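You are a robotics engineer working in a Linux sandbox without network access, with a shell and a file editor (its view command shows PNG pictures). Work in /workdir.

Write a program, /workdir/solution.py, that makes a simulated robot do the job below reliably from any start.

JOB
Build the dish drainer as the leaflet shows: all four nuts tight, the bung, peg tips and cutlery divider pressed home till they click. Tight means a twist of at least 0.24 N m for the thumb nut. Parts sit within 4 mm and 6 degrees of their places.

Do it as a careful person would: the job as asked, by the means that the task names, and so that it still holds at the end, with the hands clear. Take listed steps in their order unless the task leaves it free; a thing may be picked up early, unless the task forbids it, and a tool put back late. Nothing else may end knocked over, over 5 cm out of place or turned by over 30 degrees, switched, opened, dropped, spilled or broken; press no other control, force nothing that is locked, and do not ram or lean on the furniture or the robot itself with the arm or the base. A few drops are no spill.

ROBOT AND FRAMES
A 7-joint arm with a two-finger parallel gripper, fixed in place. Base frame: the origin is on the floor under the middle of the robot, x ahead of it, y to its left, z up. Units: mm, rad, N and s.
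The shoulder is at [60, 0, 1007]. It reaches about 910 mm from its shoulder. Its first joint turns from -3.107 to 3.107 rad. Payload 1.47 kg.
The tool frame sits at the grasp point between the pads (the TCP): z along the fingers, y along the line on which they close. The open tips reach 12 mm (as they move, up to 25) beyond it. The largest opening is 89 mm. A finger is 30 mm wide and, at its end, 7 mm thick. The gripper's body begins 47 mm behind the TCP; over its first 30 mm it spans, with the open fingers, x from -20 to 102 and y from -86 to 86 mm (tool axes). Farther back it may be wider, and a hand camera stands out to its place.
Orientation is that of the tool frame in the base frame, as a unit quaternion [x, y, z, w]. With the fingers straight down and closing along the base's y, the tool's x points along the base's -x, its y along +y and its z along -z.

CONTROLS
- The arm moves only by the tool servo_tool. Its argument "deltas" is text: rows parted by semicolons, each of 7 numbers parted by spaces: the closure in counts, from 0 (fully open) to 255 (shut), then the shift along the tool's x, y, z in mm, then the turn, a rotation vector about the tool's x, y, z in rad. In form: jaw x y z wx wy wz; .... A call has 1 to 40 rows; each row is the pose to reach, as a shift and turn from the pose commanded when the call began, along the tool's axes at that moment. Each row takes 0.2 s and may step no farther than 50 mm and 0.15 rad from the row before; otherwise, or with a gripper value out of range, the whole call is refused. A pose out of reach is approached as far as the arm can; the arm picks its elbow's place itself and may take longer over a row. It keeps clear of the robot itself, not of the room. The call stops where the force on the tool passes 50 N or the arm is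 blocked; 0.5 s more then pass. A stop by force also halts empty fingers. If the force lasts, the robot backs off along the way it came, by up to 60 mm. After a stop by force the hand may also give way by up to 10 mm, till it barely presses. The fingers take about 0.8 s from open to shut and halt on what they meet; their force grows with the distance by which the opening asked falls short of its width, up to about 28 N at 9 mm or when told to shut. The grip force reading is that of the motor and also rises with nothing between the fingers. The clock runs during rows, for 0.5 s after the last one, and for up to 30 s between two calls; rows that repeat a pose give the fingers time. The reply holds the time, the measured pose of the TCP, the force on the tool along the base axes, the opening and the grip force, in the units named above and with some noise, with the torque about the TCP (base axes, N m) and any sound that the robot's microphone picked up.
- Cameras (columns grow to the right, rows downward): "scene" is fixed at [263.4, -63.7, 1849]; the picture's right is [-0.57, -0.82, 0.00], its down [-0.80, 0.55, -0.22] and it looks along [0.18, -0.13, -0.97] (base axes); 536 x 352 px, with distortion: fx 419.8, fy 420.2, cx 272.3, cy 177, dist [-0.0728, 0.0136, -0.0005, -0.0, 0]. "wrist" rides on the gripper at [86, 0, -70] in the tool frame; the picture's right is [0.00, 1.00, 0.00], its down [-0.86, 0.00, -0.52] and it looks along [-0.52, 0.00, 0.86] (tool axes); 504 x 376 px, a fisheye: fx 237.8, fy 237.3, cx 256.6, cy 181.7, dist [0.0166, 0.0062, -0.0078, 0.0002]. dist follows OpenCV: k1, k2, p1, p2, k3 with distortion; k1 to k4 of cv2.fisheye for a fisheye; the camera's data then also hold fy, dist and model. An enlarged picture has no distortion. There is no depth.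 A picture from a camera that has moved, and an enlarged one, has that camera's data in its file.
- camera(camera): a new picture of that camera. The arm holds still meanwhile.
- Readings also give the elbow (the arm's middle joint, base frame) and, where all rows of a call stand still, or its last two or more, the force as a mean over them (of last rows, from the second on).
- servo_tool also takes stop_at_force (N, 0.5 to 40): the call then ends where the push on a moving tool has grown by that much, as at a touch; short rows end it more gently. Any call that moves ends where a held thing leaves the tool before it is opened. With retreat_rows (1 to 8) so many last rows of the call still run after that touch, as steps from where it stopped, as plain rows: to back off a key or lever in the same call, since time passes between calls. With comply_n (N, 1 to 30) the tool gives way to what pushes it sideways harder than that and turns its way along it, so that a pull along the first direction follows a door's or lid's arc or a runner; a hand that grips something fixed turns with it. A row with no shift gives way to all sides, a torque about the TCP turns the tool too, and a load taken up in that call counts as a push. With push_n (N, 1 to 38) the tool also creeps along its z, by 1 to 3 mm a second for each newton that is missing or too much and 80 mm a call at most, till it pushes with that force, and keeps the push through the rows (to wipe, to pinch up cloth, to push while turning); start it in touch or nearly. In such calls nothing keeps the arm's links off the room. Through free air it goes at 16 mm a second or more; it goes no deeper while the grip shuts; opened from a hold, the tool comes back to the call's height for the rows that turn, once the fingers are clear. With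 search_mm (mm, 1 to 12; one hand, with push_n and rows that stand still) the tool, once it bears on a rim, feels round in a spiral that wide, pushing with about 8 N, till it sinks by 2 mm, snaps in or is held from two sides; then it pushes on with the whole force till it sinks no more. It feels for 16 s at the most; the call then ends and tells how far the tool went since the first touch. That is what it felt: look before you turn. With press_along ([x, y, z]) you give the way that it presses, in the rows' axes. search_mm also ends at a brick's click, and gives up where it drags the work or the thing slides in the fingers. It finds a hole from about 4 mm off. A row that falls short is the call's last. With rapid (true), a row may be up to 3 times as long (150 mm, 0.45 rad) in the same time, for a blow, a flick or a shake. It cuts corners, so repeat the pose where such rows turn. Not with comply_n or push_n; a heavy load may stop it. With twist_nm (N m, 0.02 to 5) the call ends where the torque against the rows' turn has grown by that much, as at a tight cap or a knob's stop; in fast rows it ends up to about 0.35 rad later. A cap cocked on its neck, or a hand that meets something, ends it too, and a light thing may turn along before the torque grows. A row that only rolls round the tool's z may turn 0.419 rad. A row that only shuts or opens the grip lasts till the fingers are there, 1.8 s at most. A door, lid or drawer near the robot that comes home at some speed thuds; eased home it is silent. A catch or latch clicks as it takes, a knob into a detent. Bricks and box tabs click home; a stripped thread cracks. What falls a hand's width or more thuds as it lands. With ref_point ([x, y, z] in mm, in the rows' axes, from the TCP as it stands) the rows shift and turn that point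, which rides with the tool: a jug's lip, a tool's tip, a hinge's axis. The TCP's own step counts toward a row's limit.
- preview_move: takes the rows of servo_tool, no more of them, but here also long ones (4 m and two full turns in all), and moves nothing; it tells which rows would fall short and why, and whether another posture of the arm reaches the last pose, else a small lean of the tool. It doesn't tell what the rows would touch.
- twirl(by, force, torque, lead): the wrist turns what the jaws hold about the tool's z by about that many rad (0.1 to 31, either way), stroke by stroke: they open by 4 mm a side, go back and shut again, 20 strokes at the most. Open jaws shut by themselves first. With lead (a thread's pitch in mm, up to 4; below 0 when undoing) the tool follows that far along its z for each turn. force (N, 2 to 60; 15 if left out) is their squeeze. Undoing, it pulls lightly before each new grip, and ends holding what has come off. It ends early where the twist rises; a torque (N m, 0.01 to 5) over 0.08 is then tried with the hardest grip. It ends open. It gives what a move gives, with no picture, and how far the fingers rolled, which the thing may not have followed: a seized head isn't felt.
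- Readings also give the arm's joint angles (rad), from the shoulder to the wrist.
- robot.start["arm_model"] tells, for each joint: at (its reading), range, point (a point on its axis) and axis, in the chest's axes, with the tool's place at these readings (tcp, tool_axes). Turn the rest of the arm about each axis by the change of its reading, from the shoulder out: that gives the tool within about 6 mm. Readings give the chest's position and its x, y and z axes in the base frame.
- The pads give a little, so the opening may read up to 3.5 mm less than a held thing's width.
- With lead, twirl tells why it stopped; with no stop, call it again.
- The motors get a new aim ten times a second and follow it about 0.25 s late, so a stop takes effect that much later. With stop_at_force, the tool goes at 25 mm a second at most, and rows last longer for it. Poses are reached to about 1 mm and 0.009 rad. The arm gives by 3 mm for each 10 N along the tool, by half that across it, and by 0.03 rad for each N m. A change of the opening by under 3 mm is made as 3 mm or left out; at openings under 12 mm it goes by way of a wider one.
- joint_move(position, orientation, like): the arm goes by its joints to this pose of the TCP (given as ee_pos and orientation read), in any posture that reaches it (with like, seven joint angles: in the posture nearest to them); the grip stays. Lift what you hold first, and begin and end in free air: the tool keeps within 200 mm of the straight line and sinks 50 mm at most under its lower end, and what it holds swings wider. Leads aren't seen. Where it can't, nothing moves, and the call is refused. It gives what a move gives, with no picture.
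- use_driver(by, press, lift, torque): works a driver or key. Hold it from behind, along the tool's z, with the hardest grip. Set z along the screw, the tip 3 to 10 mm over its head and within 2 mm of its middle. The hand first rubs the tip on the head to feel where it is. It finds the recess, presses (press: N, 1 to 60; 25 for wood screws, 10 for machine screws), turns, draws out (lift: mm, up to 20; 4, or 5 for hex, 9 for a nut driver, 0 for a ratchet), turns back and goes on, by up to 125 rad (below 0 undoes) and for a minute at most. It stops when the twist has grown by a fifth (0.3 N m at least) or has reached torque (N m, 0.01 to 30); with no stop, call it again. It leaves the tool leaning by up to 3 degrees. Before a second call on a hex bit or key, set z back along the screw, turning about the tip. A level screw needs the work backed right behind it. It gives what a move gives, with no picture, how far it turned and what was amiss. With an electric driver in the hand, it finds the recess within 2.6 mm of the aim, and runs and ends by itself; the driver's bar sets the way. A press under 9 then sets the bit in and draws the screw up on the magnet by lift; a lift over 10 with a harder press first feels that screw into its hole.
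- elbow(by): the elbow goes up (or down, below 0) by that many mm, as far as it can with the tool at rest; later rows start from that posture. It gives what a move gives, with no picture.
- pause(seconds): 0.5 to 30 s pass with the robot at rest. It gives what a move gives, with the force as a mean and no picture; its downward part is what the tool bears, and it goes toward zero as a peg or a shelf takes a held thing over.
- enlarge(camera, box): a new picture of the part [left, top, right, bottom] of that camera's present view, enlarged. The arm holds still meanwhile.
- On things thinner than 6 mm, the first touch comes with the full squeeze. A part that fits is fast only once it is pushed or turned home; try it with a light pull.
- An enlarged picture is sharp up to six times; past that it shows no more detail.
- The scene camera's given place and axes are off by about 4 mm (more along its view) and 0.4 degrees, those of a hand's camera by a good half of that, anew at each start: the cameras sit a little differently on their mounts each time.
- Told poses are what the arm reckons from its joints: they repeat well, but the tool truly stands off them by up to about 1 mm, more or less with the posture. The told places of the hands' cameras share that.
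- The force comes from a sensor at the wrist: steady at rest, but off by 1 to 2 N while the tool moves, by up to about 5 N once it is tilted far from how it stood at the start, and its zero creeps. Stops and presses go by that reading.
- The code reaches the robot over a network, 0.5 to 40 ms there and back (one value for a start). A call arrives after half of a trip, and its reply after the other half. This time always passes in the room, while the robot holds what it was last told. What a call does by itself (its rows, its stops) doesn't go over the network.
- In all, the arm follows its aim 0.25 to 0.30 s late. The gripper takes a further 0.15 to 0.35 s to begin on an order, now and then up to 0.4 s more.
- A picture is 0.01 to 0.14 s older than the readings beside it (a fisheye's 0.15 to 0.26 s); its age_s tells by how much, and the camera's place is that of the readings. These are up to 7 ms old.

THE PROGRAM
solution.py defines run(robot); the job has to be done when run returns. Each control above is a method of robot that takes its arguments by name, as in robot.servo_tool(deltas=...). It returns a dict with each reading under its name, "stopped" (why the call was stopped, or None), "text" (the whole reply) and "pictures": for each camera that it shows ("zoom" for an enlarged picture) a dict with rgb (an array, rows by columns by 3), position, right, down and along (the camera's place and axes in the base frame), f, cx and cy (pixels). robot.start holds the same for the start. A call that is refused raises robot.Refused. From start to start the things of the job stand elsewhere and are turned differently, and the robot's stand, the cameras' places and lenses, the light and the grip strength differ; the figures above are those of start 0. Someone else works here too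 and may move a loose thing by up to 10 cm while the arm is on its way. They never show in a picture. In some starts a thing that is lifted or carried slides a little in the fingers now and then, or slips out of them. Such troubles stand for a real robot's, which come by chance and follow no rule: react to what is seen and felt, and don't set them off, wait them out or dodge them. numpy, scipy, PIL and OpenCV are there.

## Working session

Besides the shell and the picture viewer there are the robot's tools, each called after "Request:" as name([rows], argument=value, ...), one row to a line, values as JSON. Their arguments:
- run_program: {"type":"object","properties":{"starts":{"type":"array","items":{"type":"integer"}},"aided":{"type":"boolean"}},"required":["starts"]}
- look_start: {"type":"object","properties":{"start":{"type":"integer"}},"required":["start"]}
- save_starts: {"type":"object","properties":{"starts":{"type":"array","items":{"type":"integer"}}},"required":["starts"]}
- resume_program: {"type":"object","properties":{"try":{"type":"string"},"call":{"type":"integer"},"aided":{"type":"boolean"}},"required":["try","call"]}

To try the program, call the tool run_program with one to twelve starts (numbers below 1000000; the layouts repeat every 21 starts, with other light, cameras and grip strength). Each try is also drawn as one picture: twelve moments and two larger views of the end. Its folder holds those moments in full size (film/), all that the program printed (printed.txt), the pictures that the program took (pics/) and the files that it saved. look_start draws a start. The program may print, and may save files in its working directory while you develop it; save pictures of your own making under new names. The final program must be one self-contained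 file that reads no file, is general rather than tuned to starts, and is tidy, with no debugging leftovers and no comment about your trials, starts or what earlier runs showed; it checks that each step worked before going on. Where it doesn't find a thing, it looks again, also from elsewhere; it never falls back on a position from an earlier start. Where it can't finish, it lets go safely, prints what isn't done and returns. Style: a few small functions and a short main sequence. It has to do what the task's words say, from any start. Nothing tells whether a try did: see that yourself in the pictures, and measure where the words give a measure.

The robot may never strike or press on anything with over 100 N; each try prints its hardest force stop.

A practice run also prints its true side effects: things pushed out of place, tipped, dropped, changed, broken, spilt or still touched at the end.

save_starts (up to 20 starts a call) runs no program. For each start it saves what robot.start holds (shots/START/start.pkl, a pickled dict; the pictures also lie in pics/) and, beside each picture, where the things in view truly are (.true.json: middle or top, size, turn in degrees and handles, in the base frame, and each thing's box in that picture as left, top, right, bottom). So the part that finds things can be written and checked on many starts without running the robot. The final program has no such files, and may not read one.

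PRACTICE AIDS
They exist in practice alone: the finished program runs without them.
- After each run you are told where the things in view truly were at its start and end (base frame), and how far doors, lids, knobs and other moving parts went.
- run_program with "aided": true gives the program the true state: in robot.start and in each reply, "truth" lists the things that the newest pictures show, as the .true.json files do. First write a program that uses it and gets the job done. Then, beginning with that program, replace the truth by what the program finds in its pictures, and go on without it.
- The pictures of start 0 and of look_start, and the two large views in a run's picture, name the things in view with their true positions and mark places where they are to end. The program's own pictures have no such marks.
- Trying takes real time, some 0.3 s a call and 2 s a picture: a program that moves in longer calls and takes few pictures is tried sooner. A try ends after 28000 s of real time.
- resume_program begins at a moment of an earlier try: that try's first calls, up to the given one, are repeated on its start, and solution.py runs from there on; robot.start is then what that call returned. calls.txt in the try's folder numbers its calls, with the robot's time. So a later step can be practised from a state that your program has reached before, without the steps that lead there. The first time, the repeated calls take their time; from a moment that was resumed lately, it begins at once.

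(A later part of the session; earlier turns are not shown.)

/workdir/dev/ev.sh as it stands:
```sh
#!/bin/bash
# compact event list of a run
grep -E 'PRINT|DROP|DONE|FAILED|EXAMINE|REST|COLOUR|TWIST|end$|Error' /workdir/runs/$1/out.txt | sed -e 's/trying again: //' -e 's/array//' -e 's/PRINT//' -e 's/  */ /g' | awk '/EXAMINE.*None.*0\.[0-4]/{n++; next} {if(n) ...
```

```bash
cd /workdir; cat src/f_bench.py
```

```text
# ---------------------------------------------------------------- what stands on the table

SAFE = 125.0  # over this height nothing stands but the leaflet and the built pegs
LOW = 26.0  # at this height a part is carried over the bare table
COLUMN = np.vstack([circle(100, SHOULDER[2] + z, 15, SHOULDER[:2])[0] for z in range(-260, 100, 20)])


@dataclass(eq=False)
class Thing:
    kind: Kind
    pose: np.ndarray
    fallen: bool = False  # it does not stand as it was laid out
    doubt: float = 0.0  # grows with each attempt to take it

    @property
    def cloud(self):
        return apply(self.pose, self.kind.shape.cloud)

    @property
    def solids(self):
        return self.kind.shape.placed(self.pose)

    def overlies(self, pose):
        """Whether a pose lies within its footprint."""
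        footprint = cv2.convexHull(self.cloud[:, :2].astype(np.float32))
        return cv2.pointPolygonTest(footprint, tuple(float(value) for value in pose[:2, 3]), True) > -4


class Room:
    """The points that the arm must keep off, over a table at some level."""

    def __init__(self, points, level):
        self.tree, self.points, self.level = cKDTree(points), np.vstack([points, COLUMN]), level

    def gaps(self, tool, blocks):
        """How far (up to 30 mm) each block in the tool's frame, and lastly the forearm, is from the points."""
        middle = apply(tool, (0, 0, -60))
        near = apply(inv(tool), self.points[np.linalg.norm(self.points[:, :2] - middle[:2], axis=1) < 190])
        links = forearm(tool)
        behind = min(self.tree.query(links)[0].min(), links[:, 2].min() - self.level) - 55
        return np.array([block.distance(near).min(initial=30) for block in blocks] + [min(behind, 30)])

    def headroom(self, tool, blocks):
        """How far the lowest of some blocks in the tool's frame is over the table."""
        return tool[2, 3] - self.level + min(np.minimum(block.low * tool[2, :3], block.high * tool[2, :3]).sum()
                                             for block in blocks)

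    def rise(self, pose, blocks, margin):
        """How far a pose must go up for some blocks in its frame to pass over everything; below 0 if it may sink."""
        points = self.tree.data
        near = apply(inv(pose), points[np.linalg.norm(points[:, :2] - pose[:2, 3], axis=1) < 240])
        corners = np.array([(block.low - margin, block.high + margin) for block in blocks])
        rises = (near - corners[:, :, None]) / (pose[2, :3] + 1e-9)
        enter, leave = rises.min(1).max(2), rises.max(1).min(2)
        return leave[enter < leave].max(initial=LOW - self.headroom(pose, blocks))

    def forearm_rise(self, tool):
        """How far a pose must go up for the forearm to pass over everything."""
        offsets = self.tree.data[self.tree.data[:, 2] > self.level + 50, None] - forearm(tool)
        return offsets[np.linalg.norm(offsets[..., :2], axis=2) < 65, 2].max(initial=-np.inf) + 65

    def effort(self, tool, width):
        """How awkward a pose of the hand is; infinite if it cannot be taken."""
        if tool[2, 2] > 0.05 or abs(tool[2, 0]) > 0.9 or not 152 < stretch(tool) < 646 or recline(tool) > 0.68:
            return np.inf
        polar, needed, blocks = to_polar(tool), stretch(tool), hand_blocks(width) + [CAMERA]
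        if abs(polar[3]) > 2.6 or self.headroom(tool, blocks) < 1:
            return np.inf
        gaps = self.gaps(tool, blocks)
        if gaps.min() < 0.5:
            return np.inf
        crowding = (np.r_[1, 2, 6, 1, 2, 6, 10, 3, 10, 20] / (gaps + 1)).sum()
        strain = max(needed - 605, 175 - needed, 0) / 20
        slant = np.linalg.norm(polar[4:])
        return crowding + strain + 4 * slant + 2 * slant ** 4 + 0.15 * abs(polar[3])


class Bench:
    """The arm, and all that it knows to be on the table."""

    def __init__(self, robot):
        self.arm = Arm(robot)
        self.level = SHOULDER[2] - 270
        self.base = self.holder = self.leaflet = None
        self.loose, self.built = [], []  # built things have their poses in the base's frame
        self.held = None  # with its pose in the tool's frame
        self.places = []  # the parts that have been taken, as they stood
        self.lost = None  # where a missing part was last
        self.sweeps = itertools.cycle([(480, 380, 4), (640, 310, 6), (300, 310, 6)])  # radius, height, pictures
        self.bumps = []  # points at which the fingers met something unseen
        self.doubted = []  # parts that a close look did not confirm

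    def things(self, *but):
        fitted = [Thing(part.kind, self.base.pose @ part.pose) for part in self.built if part not in but]
        return [thing for thing in [self.base, self.holder, self.leaflet] + self.loose + fitted
                if thing and thing not in but]

    def room(self, *but):
        return Room(np.vstack([thing.cloud for thing in self.things(*but)] + self.bumps + [np.zeros(3)]), self.level)

    def carried(self):
        return [Thing(self.held.kind, self.arm.tool @ self.held.pose)] if self.held else []

    def covers(self, *but):
        """The solids that can stand between the camera and some things."""
        return [solid for thing in self.things(*but) + self.carried() for solid in thing.solids]

    def lacking(self, kind):
        """How many parts of a kind are not accounted for."""
        known = sum(thing.kind is kind for thing in self.things() + self.carried())
        return sum(step.kind is kind for step in PLAN) - known

    def check_hold(self):
        """If the held part is gone, it is to be looked for first under the hand."""
        if self.held and self.arm.width < self.held.kind.width - 6:
            kind, self.lost, self.held = self.held.kind, self.arm.tool @ self.held.pose, None
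            self.loose += [Thing(kind, place.pose, doubt=-10) for place in self.places[-1:]
                           if apart(self.lost, place.pose) < 30]
            raise Trouble(f"the {kind.name} slipped out of the fingers")

    def arrive(self, goal, done):
        """Checks the hold and the hand's place after a long move, and keeps the elbow up."""
        arm = self.arm
        if not done:
            arm.rest()
        self.check_hold()
        if not done and differ(goal, arm.tool, 4, 0.03):
            raise Trouble("the arm did not get to its goal")
        if 0.6 < abs(arm.joints[2]) < 1.5:
            arm.call("elbow", by=200)

    def travel(self, goal, width=None):
        """Takes the hand to a pose; if it is empty, high over what is in its way, and opened to a width."""
        if self.held:
            return self.carry(goal)
        arm, room = self.arm, self.room()
        start, blocks = arm.aim, hand_blocks(max(width or 0, arm.width)) + [CAMERA]
        for height in np.arange(self.level + SAFE + 25, self.level + 460, 20):
            a, b = (within_reach(shift(z=max(height - pose[2, 3], 0)) @ pose, 635) for pose in (start, goal))
            across = arc(a, b, arm.joints[6])
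            if all(room.headroom(pose, blocks) > SAFE - 2 and room.gaps(pose, blocks).min() > 24
                   for pose in [a] + across):
                break
        done = a[2, 3] < start[2, 3] + 1 or arm.move(a)
        if done and width is not None:
            arm.aim_jaw(width)
        self.arrive(goal, done and arm.follow(across + descent(b[2, 3], goal)))

    def low_way(self, room, corners, goal, pace):
        """Poses that take the held part past some corners and over a goal, no higher than it must go."""
        arm, held = self.arm, self.held
        hand, cloud = hand_blocks(arm.width) + [CAMERA], held.kind.shape.cloud
        box, margin = [Block(cloud.min(0), cloud.max(0))], {HOOP: 28, RAIL: 16}.get(held.kind, 12)
        unseen = CUP.top * self.lacking(CUP)

        def cleared(tool):
            rises = room.rise(tool, hand, 12), room.rise(tool @ held.pose, box, margin), room.forearm_rise(tool)
            return shift(z=max(rises) + unseen) @ tool

        poses = [cleared(within_reach(cleared(pose), 640))
                 for pose in route(arm.aim, corners, goal, arm.joints[6], pace)]
        heights = maximum_filter1d([pose[2, 3] for pose in poses], 3)
        heights = np.minimum(np.maximum.accumulate(heights), np.maximum.accumulate(heights[::-1])[::-1])
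        heights[-1] = max(heights[-1], goal[2, 3])
        return [arm.aim] + [within_reach(shift(z=z - pose[2, 3]) @ pose, 643) for z, pose in zip(heights, poses)]

    def carry(self, goal):
        """Takes the held part over a goal, round the base rather than high over it, so that it cannot fall far."""
        room, base = self.room(), self.base.pose
        front, depth = 175 * np.sign(apply(inv(base), SHOULDER)[1]), (inv(base) @ goal)[1, 3]
        rounds = [apply(base, [(-x, front, 0), (x, front, 0), (x, depth, 0)]) for x in (-215, 215)]
        detours = [corners[i:j] for corners in rounds for i, j in itertools.combinations(range(4), 2)]

        def risk(corners):
            places = np.array([(tool @ self.held.pose)[:3, 3] for tool in self.low_way(room, corners, goal, 45)])
            falls = (places[1:, 2] + places[:-1, 2]) / 2 - self.level
            return np.linalg.norm(np.diff(places, axis=0), axis=1) @ (1 + (falls / 30) ** 2)

        way = self.low_way(room, min([[]] + detours * int(apart(self.arm.aim, goal) > 60), key=risk), goal, 20)
        self.arrive(way[-1], self.arm.follow([pose for a, b in zip(way, way[1:]) for pose in straight(a, b, 22)]))

    def unwind(self):
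        """Brings the upper arm back in line with the hand, high over the table, if it has drifted round."""
        arm = self.arm
        if abs(arm.joints[2]) < 0.8:
            return
        azimuth, wrist = np.clip(to_polar(arm.aim)[[0, 3]], -2, 2)
        goal = from_polar([azimuth, 460, self.level + 310, wrist, 0, 0, 0])
        try:
            self.travel(goal)
        except Trouble:
            if arm.tool[2, 3] < self.level + 250:
                raise
        arm.call("joint_move", position=goal[:3, 3].tolist(), like=[azimuth, -0.07, 0, 1.88, 0, 1.33, wrist],
                 orientation=Rotation.from_matrix(goal[:3, :3]).as_quat().tolist())


# ---------------------------------------------------------------- finding things

def overhead(bench, azimuth, radius, height):
    """A picture down on the table, with the TCP this high over it."""
    pitch = np.clip((radius - 260) / 400, 0, 0.5)
    pose = from_polar([azimuth, max(radius, 260), bench.level + height, 0, 0, pitch, 0])
    bench.unwind()
    bench.travel(within_reach(pose), WIDEST)
    return bench.arm.look()


def beside(bench, pose, side, height):
    azimuth, radius = to_polar(pose)[:2]
    return overhead(bench, azimuth + side / radius, radius - 0.37 * height, height)


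def around(bench, pose):
    """Two pictures of a place, from either side of it."""
    return [beside(bench, pose, side, 300) for side in (-70, 70)]


def sweep(bench):
    """Pictures of the whole table, from other places each time."""
    radius, height, count = next(bench.sweeps)
    azimuths = 0.15 + np.linspace(-0.175, 0.175, count) * (count + 2)
    order = 1 if bearing(bench.arm.tool[:3, 3]) < 0.15 else -1
    return [overhead(bench, azimuth, radius, height) for azimuth in azimuths[::order]]


def table_middle(bench):
    return np.r_[SHOULDER[:2] + (350, 0), bench.level]


def take_stock(bench, views, middle, radius):
    """Brings the parts on the table up to date with some views; gives those that were not in their places."""
    standing = [part for part in bench.loose if part.kind in LOOSE and not part.fallen]
    views = [view.behind(bench.covers(*standing)) for view in views]
    field, gone = Survey(views, np.r_[middle[:2], bench.level], radius), []
    for kind in LOOSE:
        known = [part for part in standing if part.kind is kind]
        shown = [part for part in known if np.abs(part.cloud - middle)[:, :2].max() < radius - 30
                 and any(view.behind(bench.covers(part)).shows(part.cloud, 15).mean() > 0.85 for view in views)]
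        found = field.find(kind, len(known) + bench.lacking(kind) + 1) if shown or bench.lacking(kind) else []
        for part in known:
            same = [i for i, pose in enumerate(found) if apart(pose, part.pose) < 16]
            if same:
                part.pose = found.pop(same[0])
            elif part in shown:
                bench.loose.remove(part)
                gone.append(part)
        larger = [part for part in bench.loose if part.kind in LOOSE[:LOOSE.index(kind)]]
        found = [pose for pose in found if not any(part.overlies(pose) for part in larger)
                 and all(apart(pose, part.pose) > 16 for part in bench.doubted if part.kind is kind)]
        bench.loose += [Thing(kind, pose) for pose in found[:bench.lacking(kind)]]
    return gone


def survey(bench):
    """Finds the base, the leaflet, the holder and the loose parts."""
    views = []
    for _ in range(3):
        views += sweep(bench)
        whole = Survey(views, table_middle(bench), 800)
        bases, holders = whole.find(BASE), whole.find(HOLDER)
        if bases and holders:
            break
    else:
        raise Trouble("the base or the holder is not to be seen")
    bench.base = Thing(BASE, bases[0])
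    facing = bearing(bases[0][:3, 3]) - np.pi / 2 + np.arange(-1, 1, 0.05)
    leaflets = Survey(views, bases[0][:3, 3], 480).find(LEAFLET, yaws=facing)
    bench.leaflet = Thing(LEAFLET, leaflets[0]) if leaflets else None
    turned = [holders[0] @ turn(z=k * np.pi / 2) for k in range(4)]
    bench.holder = Thing(HOLDER, max(turned, key=lambda pose: sum(
        match(views, kind.shape, pose @ slot) for kind, slot in SLOTS)))
    bench.loose = [Thing(kind, bench.holder.pose @ slot) for kind, slot in SLOTS]
    take_stock(bench, views, table_middle(bench), 800)
    for _ in range(2):
        if any(bench.lacking(kind) for kind in LOOSE):
            views += sweep(bench)
            take_stock(bench, views, table_middle(bench), 800)


def crossed(views, kind, guess):
    """A guess slid over the first of two views and then along its sight, to suit the second; with its score."""
    score, pose = slide(views[0], kind.shape, guess, 22 + kind.size / 2.5, np.eye(3)[:2])
    more, pose = slide(views[1], kind.shape, pose, 25, unit(pose[None, :3, 3] - views[0].eye))
    return score + more, pose


def any_poses(views, kind, point, level):
    """Likely poses of a part near a point, however it lies; first those that account for most edges."""
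    small = [view.reduced(min(30 / (kind.size * view.scale(point)), 1)) for view in views]
    starts, found = [], []
    for tilt in np.arange(8 if kind.long else 13) * np.pi / 12:
        guesses = [kind.resting(shift(*point) @ turn(z=yaw) @ turn(x=tilt) @ inv(kind.middle), level)
                   for yaw in np.arange(0, 2 * np.pi, 0.16 / max(np.sin(tilt), kind.long, 0.01))]
        slid = [crossed(small, kind, guess) for guess in guesses]
        best = max(slid, key=first)[1]
        starts += [best, max(slid, key=lambda entry: entry[0] - entry[1][:3, 0] @ best[:3, 0])[1]]
    for pose in starts:
        for pictures in (small, views):
            pose = refine(pictures, kind.shape, pose, pose, (8, 8, 8, 0.2, 0.2, 0.2), pose @ kind.middle)
            pose = max(pose, kind.resting(pose, level), key=lambda pose: pose[2, 3])
        score = np.mean([fit([view], kind.shape, pose, (2, 2, 0, 0, 0, 0), 2.5, shift(*point))[0] for view in views])
        if score > (0.72 if kind is RAIL else 0.58):
            found.append(((score - 0.4) * len(seen_outline(views[0], kind.shape, pose)[0]), pose))
    return [pose for _, pose in sorted(found, key=first, reverse=True)]


def coloured(view, part):
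    """Whether a view shows a part's colour where the part is thought to be."""
    pixels = view.project(part.cloud[view.shows(part.cloud)]).round().astype(int)
    hits = tones_of(view)[pixels[:, 1], pixels[:, 0]] == list(PALETTE).index(part.kind.tone)
    return hits.sum() >= {HOOP: 0, BUNG: 0.65}.get(part.kind, 0.27) * len(hits)


def examine(bench, kind, spot):
    """The part that is near a spot, from close looks on two sides; None if there is none."""
    level = bench.level + (FLOOR if bench.base.overlies(spot) else HOLDER.top if bench.holder.overlies(spot) else 0)
    point, views = np.r_[spot[:2, 3], level + 10], []
    for side in (-85, 85):
        whole = beside(bench, spot, side, 170)
        views.append(bench.arm.zoom(point[None], kind.size + 30).behind(bench.covers()))
    known = [part.pose @ kind.middle for part in bench.things() if part.kind is kind]
    poses = [pose for pose in any_poses(views, kind, point, level)
             if all(apart(pose @ kind.middle, other) > 14 for other in known)]
    if not poses or not coloured(whole, Thing(kind, poses[0])):
        return None
    pose = poses[0]
    if lean(pose) > 0.2 or (kind in LOOSE and pose[2, 3] > bench.level + 5):
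        return Thing(kind, pose, fallen=True)
    return Thing(kind, kind.resting(upright(pose, 0), bench.level) if kind in LOOSE else pose)


def search(bench, kind):
    """Looks for a missing part, standing or fallen: round where it was last, or else all over the table."""
    near, bench.lost = bench.lost, None
    views = sweep(bench) if near is None else around(bench, near)
    take_stock(bench, views, table_middle(bench), 800)
    if not bench.lacking(kind):
        return
    alike = [thing for thing in bench.things() if thing.kind.tone == kind.tone or thing is bench.leaflet]
    covers = [(solid, at) for thing in alike for solid, at in thing.solids if not isinstance(solid, Wire)]
    spots = Survey([view.behind(covers) for view in views], table_middle(bench), 800).patches(kind)
    spots = [spot for spot in spots if not any(thing.overlies(spot) for thing in alike)
             and abs(bearing(spot[:3, 3])) < 1.9 and apart(spot, shift(*SHOULDER)) < 950]
    for spot in sorted(spots, key=lambda spot: apart(spot, bench.base.pose if near is None else near))[:5]:
        part = examine(bench, kind, spot)
        if part:
            return bench.loose.append(part)


def relocate(bench, fixture, pose):
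    """Sets the base or the holder at a pose, level on the table, with what stands in it."""
    pose = shift(*pose[:2, 3], bench.level) @ turn(z=heading(pose))
    for part in bench.loose:
        if fixture is bench.holder and fixture.overlies(part.pose):
            part.pose = pose @ inv(fixture.pose) @ part.pose
    fixture.pose = pose


def sight_fixture(bench, fixture, view):
    """Corrects the pose of the base or the holder from a view; False if it is not there."""
    score, pose = fit([view.behind(bench.covers(fixture))], fixture.kind.shape, fixture.pose,
                      (8, 8, 2, 0.004, 0.004, 0.03), 10)
    if score > 0.45:
        relocate(bench, fixture, pose)
    return score > 0.45


def refind(bench, fixture):
    """Finds the base or the holder after it has been moved."""
    views = [view.behind(solid for thing in bench.carried() for solid in thing.solids)
             for view in around(bench, fixture.pose)]
    for pose in Survey(views, fixture.pose[:3, 3], 320).find(fixture.kind):
        spin = wrap(heading(pose) - heading(fixture.pose), fixture.kind.period)
        relocate(bench, fixture, shift(*pose[:3, 3]) @ turn(z=heading(fixture.pose) + spin))
        return
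    raise Trouble(f"the {fixture.kind.name} is not to be seen")


def calibrate(bench):
    """Finds how the camera sits on the hand, from views of the base on all sides and a touch on its floor."""
    arm, base = bench.arm, bench.base
    marks = BASE.shape.cloud[::25]
    sights = []
    bench.unwind()
    for wrist in (2.4, 0.8, -0.8, -2.4):
        polar = to_polar(base.pose @ shift(z=SAFE + 25) @ downward(0))
        bench.travel(from_polar(np.r_[polar[:3], wrist, 0, 0, 0]) @ shift(-35), 0)
        view = arm.look()
        score, pose = fit([view], BASE.shape, base.pose, (20, 20, 10, 0.02, 0.02, 0.1), 14)
        if score < 0.45:
            raise Trouble("the base is not where it was seen")
        seen = marks[view.shows(apply(pose, marks))]
        sights.append((view, seen, view.project(apply(pose, seen))))

    def misfit(x):
        pose = shift(*x[:3]) @ base.pose @ turn(z=x[3])
        gaps = [view.project(apply(view.pose @ inv(from_twist(x[4:])) @ inv(view.pose) @ pose, seen)) - pixels
                for view, seen, pixels in sights]
        return np.r_[np.concatenate(gaps).ravel(), x[4:] / (3, 3, 3, 0.005, 0.005, 0.005)]

    x = least_squares(misfit, np.zeros(10)).x
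    if np.std(misfit(x)) > 1:
        raise Trouble("the views of the base do not agree")
    base.pose = shift(*x[:3]) @ base.pose @ turn(z=x[3])
    spot = frame(arm.tool[:3, :3], apply(base.pose, (-50, -10, FLOOR + tips_beyond(0))))
    arm.move(shift(z=22) @ spot)
    if arm.move(shift(z=-22) @ spot, 1.5, stop_at_force=4):
        raise Trouble("the fingers did not meet the floor of the base")
    arm.rest()
    error = arm.tool[2, 3] - spot[2, 3]
    if abs(error) > 17:
        raise Trouble("the floor of the base is not where it was seen")
    arm.mount = shift(z=-error) @ arm.mount @ from_twist(x[4:])
    bench.level = base.pose[2, 3] + error
    rise = shift(z=bench.level - bench.holder.pose[2, 3])
    for thing in bench.things(base):
        thing.pose = rise @ thing.pose
    base.pose[2, 3] = bench.level
```

```bash
cd /workdir; cat src/g_pick.py
```

```text
# ---------------------------------------------------------------- picking

PITCHES = (0, 0.15, 0.3, 0.45, 0.6, 0.75, 0.9, 1.05, -0.15, -0.3, -0.45, -0.55)
YAWS = np.arange(24) * np.pi / 12


def opening(kind):
    return min(kind.width + {HOOP: 7, RAIL: 8, BUNG: 22}.get(kind, 16), WIDEST)


def pinch(kind, yaw, pitch, roll=0.0):
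    """The tool's pose for a grip over the origin, with the lowest corner of the fingers at its height."""
    aside = 0 if kind.long else np.clip(25 * pitch, -8, 8)
    height = (15 - abs(aside)) * abs(np.sin(pitch)) + 7 * np.cos(pitch) + (kind.width / 2 + 7) * abs(roll)
    return shift(z=height) @ downward(yaw, pitch, roll) @ shift(aside, 0, 7 - tips_beyond(kind.width))


def grasps(part):
    """The tool poses, in the frame of a part's stance, at which it can be gripped, each with its drawback."""
    kind = part.kind
    rolls = (0, -0.12, 0.12, -0.24, 0.24) if kind is HOOP else (0,)
    if not part.fallen:
        spots = {RAIL: [(x, 0, (x / 22) ** 2) for x in range(-108, 109, 36)],
                 HOOP: [(0, 0, 0), (0, 12, 2)]}.get(kind, [(0, 0, 0)])
        return [(drawback, shift(x, 0, kind.tips + z) @ pinch(kind, yaw, pitch, roll)) for x, z, drawback in spots
                for yaw in YAWS[::12 if kind.long else 1] for pitch in PITCHES for roll in rolls]
    axis, heights = part.pose[:3, 0 if kind.long else 2], part.cloud[:, 2]
    x, y, z = apply(part.pose, (0, 0, kind.grip))
    spot = inv(part.pose) @ shift(x, y, max(heights.min() + 1.5, z - 9, min(heights.max() - 45, z)))
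    yaws = np.arctan2(axis[1], axis[0]) + YAWS[::1 if abs(axis[2]) > 0.97 else 12]
    return [(0, spot @ pinch(kind, yaw, pitch, roll)) for yaw in yaws for pitch in PITCHES for roll in rolls[:3]]


def stance(part):
    """The pose that a part takes between the fingers; in the holder it may lean a little."""
    return part.pose if part.fallen else upright(part.pose, part.kind.tips + 20)


def best_seat(kind, seat, room, period, *holds):
    """The least effort with which a part can be held in a seat by some grasps, and the seat turned to suit."""
    seats = [frame(turn(z=yaw)[:3, :3] @ seat[:3, :3], seat[:3, 3]) for yaw in YAWS[::int(period / 0.26) or 1]]
    return min(((sum(room.effort(seat @ grasp, kind.width + 7) for grasp in holds), seat) for seat in seats), key=first)


def lies(kind, grasp):
    """How a held part may be put down, with the drawbacks: upright, tilted and left to settle, on its side if it
    is upside down, or just as it hangs."""
    across = turn(z=np.pi / 2 - np.arctan2(grasp[1, 1], grasp[0, 1]))
    tilts = [(10, 0.3)] * int(kind.top < 30) + [(30, np.pi / 2)] * int(grasp[2, 2] > 0.3)
    return ([(drawback, turn(y=way * tilt) @ across) for drawback, tilt in tilts for way in (1, -1) if not kind.long]
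            + [(0, SAME), (100, frame((downward(0) @ inv(grasp))[:3, :3], 0))])


def free_places(bench, kind):
    """The handiest places in which parts have stood and one of this kind may be put down."""
    suited = LOOSE if kind in LOOSE and not kind.long else (kind, RAIL)
    places = [place for place in bench.places if place.kind in suited]
    return sorted(places, key=lambda place: abs(apart(place.pose, shift(*SHOULDER)) - 450))[:6]


def best_rest(bench, kind, grasp, room):
    """The least effort with which a part can be put down, and its pose there. One that is left lying is turned
    so that it can be taken again from the side of its top."""
    options = [(np.inf, None)]
    for place, (drawback, lie) in itertools.product(free_places(bench, kind), lies(kind, grasp)):
        rest, in_holder = kind.resting(upright(place.pose, 0) @ lie, place.pose[2, 3]), place.kind not in LOOSE
        gap = max(2 - room.headroom(rest @ grasp, hand_blocks(kind.width + 7)), 0)  # the fingers are down first
        if gap > 12 or (in_holder and lie is not SAME):
            continue
        holds = [grasp]
        if lean(rest) > 0.35 and not kind.long:
            later = [hold for _, hold in grasps(Thing(kind, shift(z=-gap) @ rest, fallen=True))]
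            holds.append(min(later, key=lambda hold: abs(hold[2, 2] + 0.78)))
        cost, rest = best_seat(kind, shift(z=gap) @ rest, room, np.pi * kind.long, *holds)
        points = apply(rest, kind.shape.cloud)
        if room.tree.query(points[points[:, 2] > bench.level + 30 * in_holder - 1])[0].min() > 6:
            topples = kind is HOOP and not in_holder and lie is SAME
            options.append((cost + drawback + 2 * gap + 150 * topples, shift(z=-gap) @ rest))
    return min(options, key=first)


def onward(bench, part, seat, grasp, room):
    """The least effort with which a part goes on from a grasp; a fallen one may be put down once more."""
    direct = best_seat(part.kind, seat, room, part.kind.period, grasp)[0]
    return min(direct, 30 + best_rest(bench, part.kind, grasp, room)[0]) if part.fallen and direct > 30 else direct


def best_grasp(bench, part, seat):
    """The effort and the grasp that suit both a part's place and its seat."""
    kind, room = part.kind, bench.room(part)
    options = sorted(((drawback + room.effort(stance(part) @ grasp, opening(kind)), grasp)
                      for drawback, grasp in grasps(part)), key=first)
    best, later = (np.inf, None), {}
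    for cost, grasp in options:
        if cost < best[0]:
            key = tuple((grasp.ravel() if kind.period else grasp[2, :3]).round(1))
            if key not in later:
                later[key] = onward(bench, part, seat, grasp, room)
            best = min(best, (cost + later[key], grasp), key=first)
    return best[0] + part.doubt - 200 * part.fallen, best[1]


def forget(bench, part):
    bench.loose.remove(part)
    bench.lost = part.pose


def choose(bench, step):
    """The part that is to be taken for a step, and its grasp."""
    seat = bench.base.pose @ step.seat
    options = [best_grasp(bench, part, seat) + (part,) for part in bench.loose if part.kind is step.kind]
    if not options:
        raise Trouble(f"no {step.kind.name} is to be seen")
    cost, grasp, part = min(options, key=first)
    part.doubt += 0.5
    if cost == np.inf or part.doubt > 4:
        forget(bench, part)
        raise Trouble(f"the {step.kind.name} is out of reach or hemmed in")
    return part, grasp


def review(bench, part):
    """Looks down on a part and its surroundings, and finds again what has been moved."""
    view = bench.arm.look()
    if part.kind not in LOOSE and not part.fallen and bench.holder.overlies(part.pose):
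        if not sight_fixture(bench, bench.holder, view):
            refind(bench, bench.holder)
    for gone in take_stock(bench, [view], part.pose[:3, 3], 240):
        if bench.lacking(gone.kind):
            bench.lost = gone.pose
            search(bench, gone.kind)


def sight(bench, part):
    """Looks closely at a loose part and corrects its pose; False if it is not there."""
    kind, arm = part.kind, bench.arm
    view = arm.look() if kind is RAIL else arm.zoom(part.cloud[part.cloud[:, 2] > part.cloud[:, 2].max() - 45], 16)
    spread = {HOOP: (1.5, 1.5, 0, 0.1, 0.005, 0.02), PEG: (1.5, 1.5, 0, 0.02, 0.02, 0)}.get(
        kind, (10, 10, 0, 0, 0, 0.05 * bool(kind.period)))
    about = part.pose
    if part.fallen:
        spread, about = (5, 5, 0.5, 0.03, 0.03, 0.1), shift(*part.cloud.mean(0))
    guesses = [part.pose @ other for other in LOOKALIKES.get(kind, [SAME])]
    reach = 13 if kind in LOOSE else 8
    score, pose = fit([view.behind(bench.covers(part))], kind.shape, part.pose, spread, reach, about, guesses)
    there = score > (0.45 if part.fallen else 0.55) and apart(pose @ kind.middle, part.pose @ kind.middle) < 20
    if there:
        part.pose = pose
    return there


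def clearing(part):
    """How far the fingers must rise from their grip to be clear of a part."""
    return np.ptp(part.cloud[:, 2]).clip(max=45) + 10 if part.fallen else part.kind.top - part.kind.tips + 10


def approach(bench, step):
    """Brings the open hand round a part for a step, in a grasp that also suits its seat."""
    kind, arm = step.kind, bench.arm
    part, grasp = choose(bench, step)
    height = max(SAFE - kind.tips * (not part.fallen), clearing(part) + 25)
    bench.travel(within_reach(shift(z=height) @ part.pose @ grasp, 635), opening(kind))
    review(bench, part)
    part, grasp = choose(bench, step)
    over = clearing(part)
    bench.travel(shift(z=over) @ stance(part) @ grasp, opening(kind))
    if not sight(bench, part):
        forget(bench, part)
        bench.doubted.append(part)
        raise Trouble(f"the {kind.name} is not as it was")
    arm.settle(shift(z=over - 5) @ stance(part) @ grasp)
    if arm.halted or not arm.lift(5 - over, 5, stop_at_force=8):
        bench.bumps.append(apply(arm.fingertips, np.outer((1, -1), (0, arm.width / 2 + 6, 0))))
        raise Trouble(f"the fingers met something on their way to the {kind.name}")
    return part


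def centred(kind, pose):
    """The pose, in the tool's frame, into which the shutting fingers push a part."""
    axis, point = pose[:3, 0 if kind.long else 2], apply(pose, (0, 0, kind.grip))
    return shift(point[0], 0, point[2]) @ turn(*np.cross(axis, unit(axis * (1, 0, 1)))) @ shift(*-point) @ pose


def fetch(bench, step):
    """Takes a part for a step and lifts it clear."""
    kind, arm = step.kind, bench.arm
    if bench.lacking(kind):
        search(bench, kind)
    part = approach(bench, step)
    arm.grip(0)
    if not kind.width - 5 < arm.width < opening(kind) - 4:
        arm.grip(opening(kind))
        raise Trouble(f"the fingers missed the {kind.name}")
    bench.loose.remove(part)
    bench.places += [part] * (not part.fallen)
    bench.held = Thing(kind, centred(kind, inv(arm.tool) @ part.pose))
    arm.lift(24, 8)
    bench.check_hold()
    if part.fallen or kind is RAIL:
        sight_held(bench)


def squeezed(held, width):
    """The shape of a soft part in the fingers."""
    across = held.pose[1, :3]
    pressed = frame(np.eye(3) - max(1 - (width + 0.3) / held.kind.width, 0) * np.outer(across, across), 0)
    return Shape(held.kind.shape.placed(pressed), held.kind.shape.step)


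def sight_held(bench):
    """Looks at the part in the fingers and corrects its pose, also after it has slid or swung."""
    held, arm = bench.held, bench.arm
    arm.rest()
    bench.check_hold()
    kind, expected = held.kind, arm.tool @ held.pose
    shape = squeezed(held, arm.width) if kind is TIP else kind.shape
    views = [arm.look() if kind is RAIL else arm.zoom(apply(expected, kind.shape.cloud), 12)]
    about = shift(*apply(expected, (0, 0, kind.grip))) @ downward(heading(arm.tool))
    plane, roll = about[:3, [0, 2]].T, 0.1 if kind is HOOP else 0.008
    swings = itertools.product(np.arange(-5, 6) * 0.06 if kind is HOOP else (0,), np.arange(-4, 5) * 0.06)
    guesses = [about @ turn(*swing) @ inv(about) @ expected for swing in swings]
    fits = [fit(views, shape, expected, (0.7, 0.2, 0.3, roll, 0.015, 0.01), 1.5, about, plane=plane),
            fit(views, shape, expected, (0, 0.2, 6, roll, 0.015, 0.01), 14, about, plane=plane[1:]),
            fit(views, shape, expected, (1.5, 0.2, 6, roll, 0.15, 0.01), 14, about, guesses, plane)]
    score, pose = max(((score - 0.04 * freedom, pose) for freedom, (score, pose) in enumerate(fits)), key=first)
    if score > 0.3:
        held.pose = inv(arm.tool) @ pose
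```

```bash
cd /workdir; cat src/h_place.py
```

```text
# ---------------------------------------------------------------- placing

LEAD, FREE_RUN = 1.25, 18.2  # the nuts' pitch (mm), and how far they spin before they near the rail (rad)
TIGHT, TIGHT_ENOUGH = 0.33, 0.28  # N m


class Missed(Trouble):
    """The held part did not find its way in."""


def bring(bench, step):
    """Carries the held part over its place on the base; gives its seat, turned to suit the hand."""
    held, base = bench.held, bench.base
    for _ in range(3):
        cost, seat = best_seat(step.kind, base.pose @ step.seat, bench.room(), step.kind.period, inv(held.pose))
        if cost == np.inf:
            set_down(bench)
            raise Trouble(f"the {step.kind.name} does not go in as it is held")
        local = inv(base.pose) @ seat
        bench.carry(shift(z=step.entry + 22) @ seat @ inv(held.pose))
        if sight_fixture(bench, base, bench.arm.look()):
            return base.pose @ local
        refind(bench, base)
    raise Trouble("the base does not show clearly")


def sight_seat(bench, step, seat):
    """The pose of a seat, from a close look at what the part goes onto."""
    if step.host is None:
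        return seat
    rim = step.host.cloud[step.host.cloud[:, 2] > step.entry - 6]
    view = bench.arm.zoom(apply(seat, rim[np.abs(rim[:, :2]).max(1) < 60]), 8).behind(bench.carried()[0].solids)
    sway = 0.02 * (step.kind is TIP)
    score, pose = fit([view], step.host, seat, (3, 3, 0, sway, sway, 0.01 * (step.kind is HOOP)), 5 if sway else 3)
    if score < 0.3:
        raise Trouble(f"the seat of the {step.kind.name} does not show clearly")
    return upright(pose, step.entry)


def line_up(bench, step, seat):
    """Looks at the held part and at its seat from just above it; gives the seat as seen."""
    held, arm = bench.held, bench.arm
    hover = shift(z=step.entry + 20) @ seat @ inv(held.pose)
    back = -24 * to_polar(hover)[5] * unit(hover[:3, 0] * (1, 1, 0))
    arm.follow(descent(arm.aim[2, 3], shift(*back) @ hover))
    before = held.pose
    sight_held(bench)
    if differ(before, held.pose, 5, 0.05):
        raise Trouble(f"the {step.kind.name} has moved in the fingers")
    return sight_seat(bench, step, seat)


def on_both_studs(arm):
    """Lowers a rail over the ends of its studs; False if one of them bears it up."""
    before = np.array(arm.now["torque"])
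    return arm.lift(-8, 2, stop_at_force=6) and abs((arm.now["torque"] - before) @ arm.tool[:3, 1]) < 0.13


def insert(bench, step, seat, misses):
    """Lowers the held part into its host; after misses it turns a long part a little and feels round with others."""
    kind, arm = step.kind, bench.arm
    goal = seat @ turn(z=0.009 * kind.long * (0, 0, 1, -1)[misses % 4]) @ inv(bench.held.pose)
    caught = step.entry - {RAIL: 5, HOOP: 2 if misses else 5}.get(kind, 1.2)  # below this the chamfers lead it

    def height():
        return arm.tool[2, 3] - goal[2, 3]

    arm.settle(shift(z=step.entry + 4) @ goal)
    if kind is not RAIL or on_both_studs(arm):
        arm.lift(-height() - 8, 2, stop_at_force=6)
        if step.entered < height() < caught:
            arm.lift(-height() - 8, 2, stop_at_force=14)
        elif height() > step.entered and misses and not kind.long:
            arm.rows([np.zeros(6)] * 3, push_n=10, search_mm=4, press_along=list(-arm.tool[2, :3]))
    bench.check_hold()
    if not -6 < height() < step.entered:
        drawn_out = arm.lift(step.entry + 10 - height(), 3, stop_at_force=12 if height() > step.entry - 5 else 7)
        bench.check_hold()
        if drawn_out or height() > step.entry - 5:
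            raise Missed(f"the {kind.name} did not go in")


def press(arm, force, depth):
    """Pushes straight down until there is a click, the force is reached or the hand has sunk this deep."""
    start, zero = arm.tool[:3, 3], np.array(arm.now["force"])
    heard, push = len(arm.sounds), np.zeros(3)
    while len(arm.sounds) == heard and push[2] < force and arm.tool[2, 3] > start[2] - depth:
        across = 0.7 * (start - arm.tool[:3, 3] + 0.25 * push)[:2]
        if not arm.move(shift(*across, -np.clip(0.5 * (force + 3 - push[2]), 2, 7)) @ arm.aim, 3):
            break
        push = arm.now["force"] - zero
    arm.move(frame(arm.aim[:3, :3], np.r_[start[:2], arm.tool[2, 3]]), 10)


def release(bench):
    kind, bench.held = bench.held.kind, None
    bench.arm.grip(min(bench.arm.width + 11.5, opening(kind)))


def step_back(arm, kind):
    if abs(arm.tool[2, 1]) > 0.3:
        arm.move(arm.aim @ shift(z=-30), 15)
    arm.lift(kind.top - kind.tips + 18, 15)


def press_from_above(bench, part, pose, force):
    """Presses a part that stands at a pose in its seat with the shut fingertips."""
    arm, room = bench.arm, bench.room(part)
    head = shift(*apply(pose, (0, 0, part.kind.top)))
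    tools = [head @ downward(yaw, pitch) @ shift(z=-tips_beyond(0))
             for yaw in heading(pose) + np.arange(12) * np.pi / 6 for pitch in (0, 0.15, 0.3)]
    tool = min(tools, key=lambda pose: room.effort(pose, 0))
    bench.travel(shift(z=45) @ tool, 0)
    arm.settle(shift(z=12) @ tool)
    arm.lift(-20, 2, stop_at_force=4)
    press(arm, force, 8 if part.kind in CLICKING else 30)
    arm.lift(30, 15)


def free_sweep(bench, part, tool):
    """The range of the wrist's turn, about its present one, in which the hand clears everything."""
    polar, room = to_polar(tool), bench.room(part)
    blocks = [block for block in hand_blocks(part.kind.width + 11) + [CAMERA] if block.high[2] < 0]
    ends = []
    for way in (-0.1, 0.1):
        end = polar[3]
        while abs(end + way) < 2.5 or way * end < 0:
            if room.gaps(from_polar(np.r_[polar[:3], end + way, 0, 0, 0]), blocks).min() < 6:
                break
            end += way
        ends.append(end)
    return ends


def final_twist(arm, zero):
    """Turns the gripped nut in small steps; gives the greatest twist that it took."""
    most = 0.0
    for k in range(24):
        arm.roll(0.036)
        most = max(most, arm.now["torque"][2] - zero)
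        if most > TIGHT or (k > 7 and most < 0.1):
            break
    return most


def tighten(bench, part, seat):
    """Spins a nut down its stud, stroke by stroke, and turns it until the twist shows it tight; False if not."""
    arm, spun, snug, twist = bench.arm, 0.0, False, 0.0
    arm.move(shift(*seat[:3, 3]) @ shift(z=NUT.tips + 4 + tips_beyond(NUT.width)) @ downward(heading(arm.aim)))
    low, high = free_sweep(bench, part, arm.aim)
    for _ in range(30):
        back = low - to_polar(arm.aim)[3]
        arm.roll(max(back, -1.0) if snug else back)
        if snug:
            arm.rest()
        zero, before = arm.now["torque"][2], to_polar(arm.aim)[3]
        arm.grip(0)
        gripped = arm.width > NUT.width - 5
        if gripped and snug:
            twist = final_twist(arm, zero)
            snug = twist > 0.1
        elif gripped and spun < FREE_RUN - 0.05:
            snug = not arm.roll(min(high - low, FREE_RUN - spun), lead=LEAD, twist_nm=0.2)
        elif gripped:
            snug = not arm.roll(min(high - low, 2.0), 0.05, LEAD * (spun < 22), twist_nm=0.13)
        spun += to_polar(arm.tool)[3] - before
        arm.grip(NUT.width + 11)
        if twist > TIGHT_ENOUGH or not gripped:
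            break
    return twist > TIGHT_ENOUGH


def inspect(bench, part):
    """The pose of a part in its seat, as seen from here or else from higher up; None if it is not there."""
    kind, arm, seat = part.kind, bench.arm, bench.base.pose @ part.pose
    sway = 0.04 if kind in (HOOP, PEG) else 0.015
    spread = (0.4, 0.4, 6, sway, sway, 0.02 * bool(kind.period))
    guesses = [seat @ turn(x=angle) for angle in ((-0.05, 0, 0.05) if kind is HOOP else (0,))]
    for reach in (8, 30):
        view = arm.look() if kind is RAIL else arm.zoom(apply(seat, kind.shape.cloud), 2 + reach)
        score, pose = fit([view.behind(bench.covers(part))], kind.shape, seat, spread, reach, guesses=guesses,
                          plane=np.array([UP, arm.tool[:3, 1]]))
        if score > 0.5:
            return pose
        bench.travel(within_reach(shift(z=50) @ arm.aim, 635))
        if not sight_fixture(bench, bench.base, arm.look()):
            refind(bench, bench.base)
        seat = bench.base.pose @ part.pose
    return None


def secure(bench, part, heard):
    """Sees to it that a part which has been let go in its seat is down, and tight or clicked where it must be."""
    kind, arm, seat = part.kind, bench.arm, bench.base.pose @ part.pose
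    tight = kind is not NUT or tighten(bench, part, seat)
    step_back(arm, kind)
    for attempt in range(4):
        pose = inspect(bench, part)
        if pose is None:
            bench.built.remove(part)
            bench.lost = seat
            raise Trouble(f"the {kind.name} is not in its place")
        down = pose[2, 3] - seat[2, 3] < 3
        if down and tight and (kind not in CLICKING or "snap" in arm.sounds[heard:]):
            return
        if kind is NUT:
            tight = tighten(bench, part, seat)
            step_back(arm, kind)
        elif attempt < 3:
            press_from_above(bench, part, pose, 44 if kind in CLICKING else 20)
    raise Trouble(f"the {kind.name} does not go home")


def place(bench, step, misses):
    """Sets the held part in its seat and lets it go."""
    arm, heard = bench.arm, len(bench.arm.sounds)
    seat = line_up(bench, step, bring(bench, step))
    insert(bench, step, seat, misses)
    if step.kind in CLICKING and "snap" not in arm.sounds[heard:]:
        press(arm, 40, step.entered + 3)
    bench.built.append(Thing(step.kind, inv(bench.base.pose) @ seat))
    release(bench)


def set_down(bench):
    """Puts the held part down in a free place."""
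    held, arm = bench.held, bench.arm
    sight_held(bench)
    cost, rest = best_rest(bench, held.kind, inv(held.pose), bench.room())
    if cost == np.inf:
        raise Trouble(f"there is no place for the {held.kind.name} as it is held")
    bench.carry(shift(z=LOW) @ rest @ inv(held.pose))
    sight_held(bench)
    arm.settle(shift(z=22) @ rest @ inv(held.pose))
    arm.lift(-32, 2, stop_at_force=4)
    release(bench)
    part = Thing(held.kind, rest, fallen=lean(rest) > 0.35)
    if part.fallen:
        bench.lost = rest @ part.kind.middle
    else:
        part.pose = part.kind.resting(upright(rest, 0), bench.level) if part.kind in LOOSE else rest
        bench.loose.append(part)
    arm.lift(clearing(part) + 8, 15)


# ---------------------------------------------------------------- the job

def prepare(bench):
    for _ in range(3):
        try:
            survey(bench)
            return calibrate(bench)
        except Trouble as trouble:
            print("looking again:", trouble)
    raise Trouble("the table could not be surveyed")


def build(bench, step):
    """Does one step of the leaflet, trying again after a mishap."""
    count, misses, bench.bumps, bench.doubted = len(bench.built), 0, [], []
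    for _ in range(20):
        try:
            if len(bench.built) == count:
                bench.unwind()
                if not bench.held:
                    fetch(bench, step)
                if misses == 4 and step.kind in LOOSE:
                    misses = 0
                    set_down(bench)
                    continue
                heard = len(bench.arm.sounds)
                place(bench, step, misses)
            return secure(bench, bench.built[-1], heard)
        except Trouble as trouble:
            print("trying again:", trouble)
            misses += isinstance(trouble, Missed)
    raise Trouble(f"the {step.kind.name} could not be fitted")


def withdraw(bench):
    """Puts down whatever is held and takes the hand clear."""
    try:
        if bench.held:
            set_down(bench)
        bench.travel(from_polar([bearing(bench.arm.aim[:3, 3]), 400, bench.level + 320, 0, 0, 0, 0]))
    except Trouble as trouble:
        print("the hand is not clear:", trouble)


def run(robot):
    bench, done = Bench(robot), 0
    try:
        prepare(bench)
        for step in PLAN:
            build(bench, step)
            done += 1
    except Trouble as trouble:
        print(f"stopped: {trouble}; not done:", ", ".join(step.kind.name for step in PLAN[done:]))
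    withdraw(bench)
```

```bash
cd /workdir; for s in 42 46 54 57 59; do echo "== $s"; dev/ev.sh 028_start$s | grep -v TWIST | head -40; done
```

```text
== 42
[146 230] the nut did not go in
[447 686] the hoop did not go in
[459 701] the hoop did not go in
[470 715] the hoop did not go in
[751 1153] end
== 46
[428 675] the hoop has moved in the fingers
[438 690] the hoop did not go in
[448 702] the hoop did not go in
[688 1070] the tip slipped out of the fingers
[695 1077] no tip is to be seen
[715 1107] COLOUR tip 0.00 of 144
[715 1107] EXAMINE tip [362. 308.] None 9.7s ('0.86', [257, 258])
[715 1107] no tip is to be seen
   (3 None)
[760 1196] no tip is to be seen
[778 1225] no tip is to be seen
[792 1247] no tip is to be seen
   (1 None)
[823 1290] no tip is to be seen
[842 1319] no tip is to be seen
[854 1336] no tip is to be seen
   (2 None)
[893 1406] no tip is to be seen
[911 1434] no tip is to be seen
[932 1464] COLOUR tip 0.00 of 144
[932 1464] EXAMINE tip [358. 304.] None 8.7s ('0.80', [683, 684])
[932 1464] no tip is to be seen
[956 1514] the tip is out of reach or hemmed in
[962 1521] no tip is to be seen
[980 1539] no tip is to be seen
[992 1559] no tip is to be seen
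   (1 None)
[1020 1605] no tip is to be seen
[1038 1631] no tip is to be seen
[1051 1651] no tip is to be seen
   (1 None)
[1082 1700] no tip is to be seen
[1082 1700] stopped: the tip could not be fitted; not done: tip, cup, divider
[1083 1711] end
== 54
[130 206] the nut slipped out of the fingers
[201 315] the nut is not as it was
[216 328] COLOUR nut 0.63 of 135
[216 328] EXAMINE nut [321. 284.] (([311.9, 287.3, 752.7]), 'lean 90', True) 12.4s ('0.77', [105, 106])
[417 674] the hoop has moved in the fingers
[494 789] the fingers met something on their way to the hoop
[536 851] the hoop has moved in the fingers
[782 1223] end
== 57
[70 110] the rail slipped out of the fingers
[72 111] the arm did not get to its goal
[269 394] the nut did not go in
[635 946] the tip slipped out of the fingers
[648 962] the tip is not as it was
[663 975] COLOUR tip 0.85 of 144
[663 975] EXAMINE tip [ 342. -596.] (([ 331.6, -603.1, 752.1]), 'lean 100', True) 10.4s ('0.79', [216, 217])
[690 1050] the tip did not go in
[756 1142] the cup has moved in the fingers
[816 1225] end
== 59
[269 404] the nut is not as it was
[492 743] the hoop did not go in
[767 1155] end
```

```bash
cd /workdir; ls runs/028_start46; ls runs/028_start46/film; cat dev/tile.py
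```

```text
calls.txt
film
film.png
fits
out.txt
pics
printed.txt
solution.py
state_104.pkl
state_133.pkl
state_159.pkl
state_218.pkl
state_272.pkl
state_326.pkl
state_383.pkl
state_409.pkl
state_462.pkl
state_488.pkl
state_514.pkl
state_540.pkl
state_566.pkl
state_591.pkl
state_616.pkl
state_646.pkl
state_674.pkl
state_75.pkl
00_0s.png
01_64s.png
02_113s.png
03_179s.png
04_286s.png
05_396s.png
06_606s.png
07_788s.png
08_970s.png
09_1196s.png
10_1403s.png
11_1711s.png
import sys, cv2, numpy as np
out=sys.argv[1]; cols=int(sys.argv[2]); sc=float(sys.argv[3])
ims=[]
for f in sys.argv[4:]:
    im=cv2.imread(f)
    im=cv2.resize(im,None,fx=sc,fy=sc,interpolation=cv2.INTER_CUBIC if sc>1 else cv2.INTER_AREA)
    cv2.putText(im,f.split('/')[-1][:-4],(3,14),0,0.45,(0,255,255),1)
    ims.append(im)
H=max(i.shape[0] for i in ims);W=max(i.shape[1] for i in ims)
ims=[np.pad(i,((0,H-i.shape[0]),(0,W-i.shape[1]),(0,0))) for i in ims]
while len(ims)%cols: ims.append(np.zeros_like(ims[0]))
cv2.imwrite(out,np.vstack([np.hstack(ims[i:i+cols]) for i in range(0,len(ims),cols)]))
```

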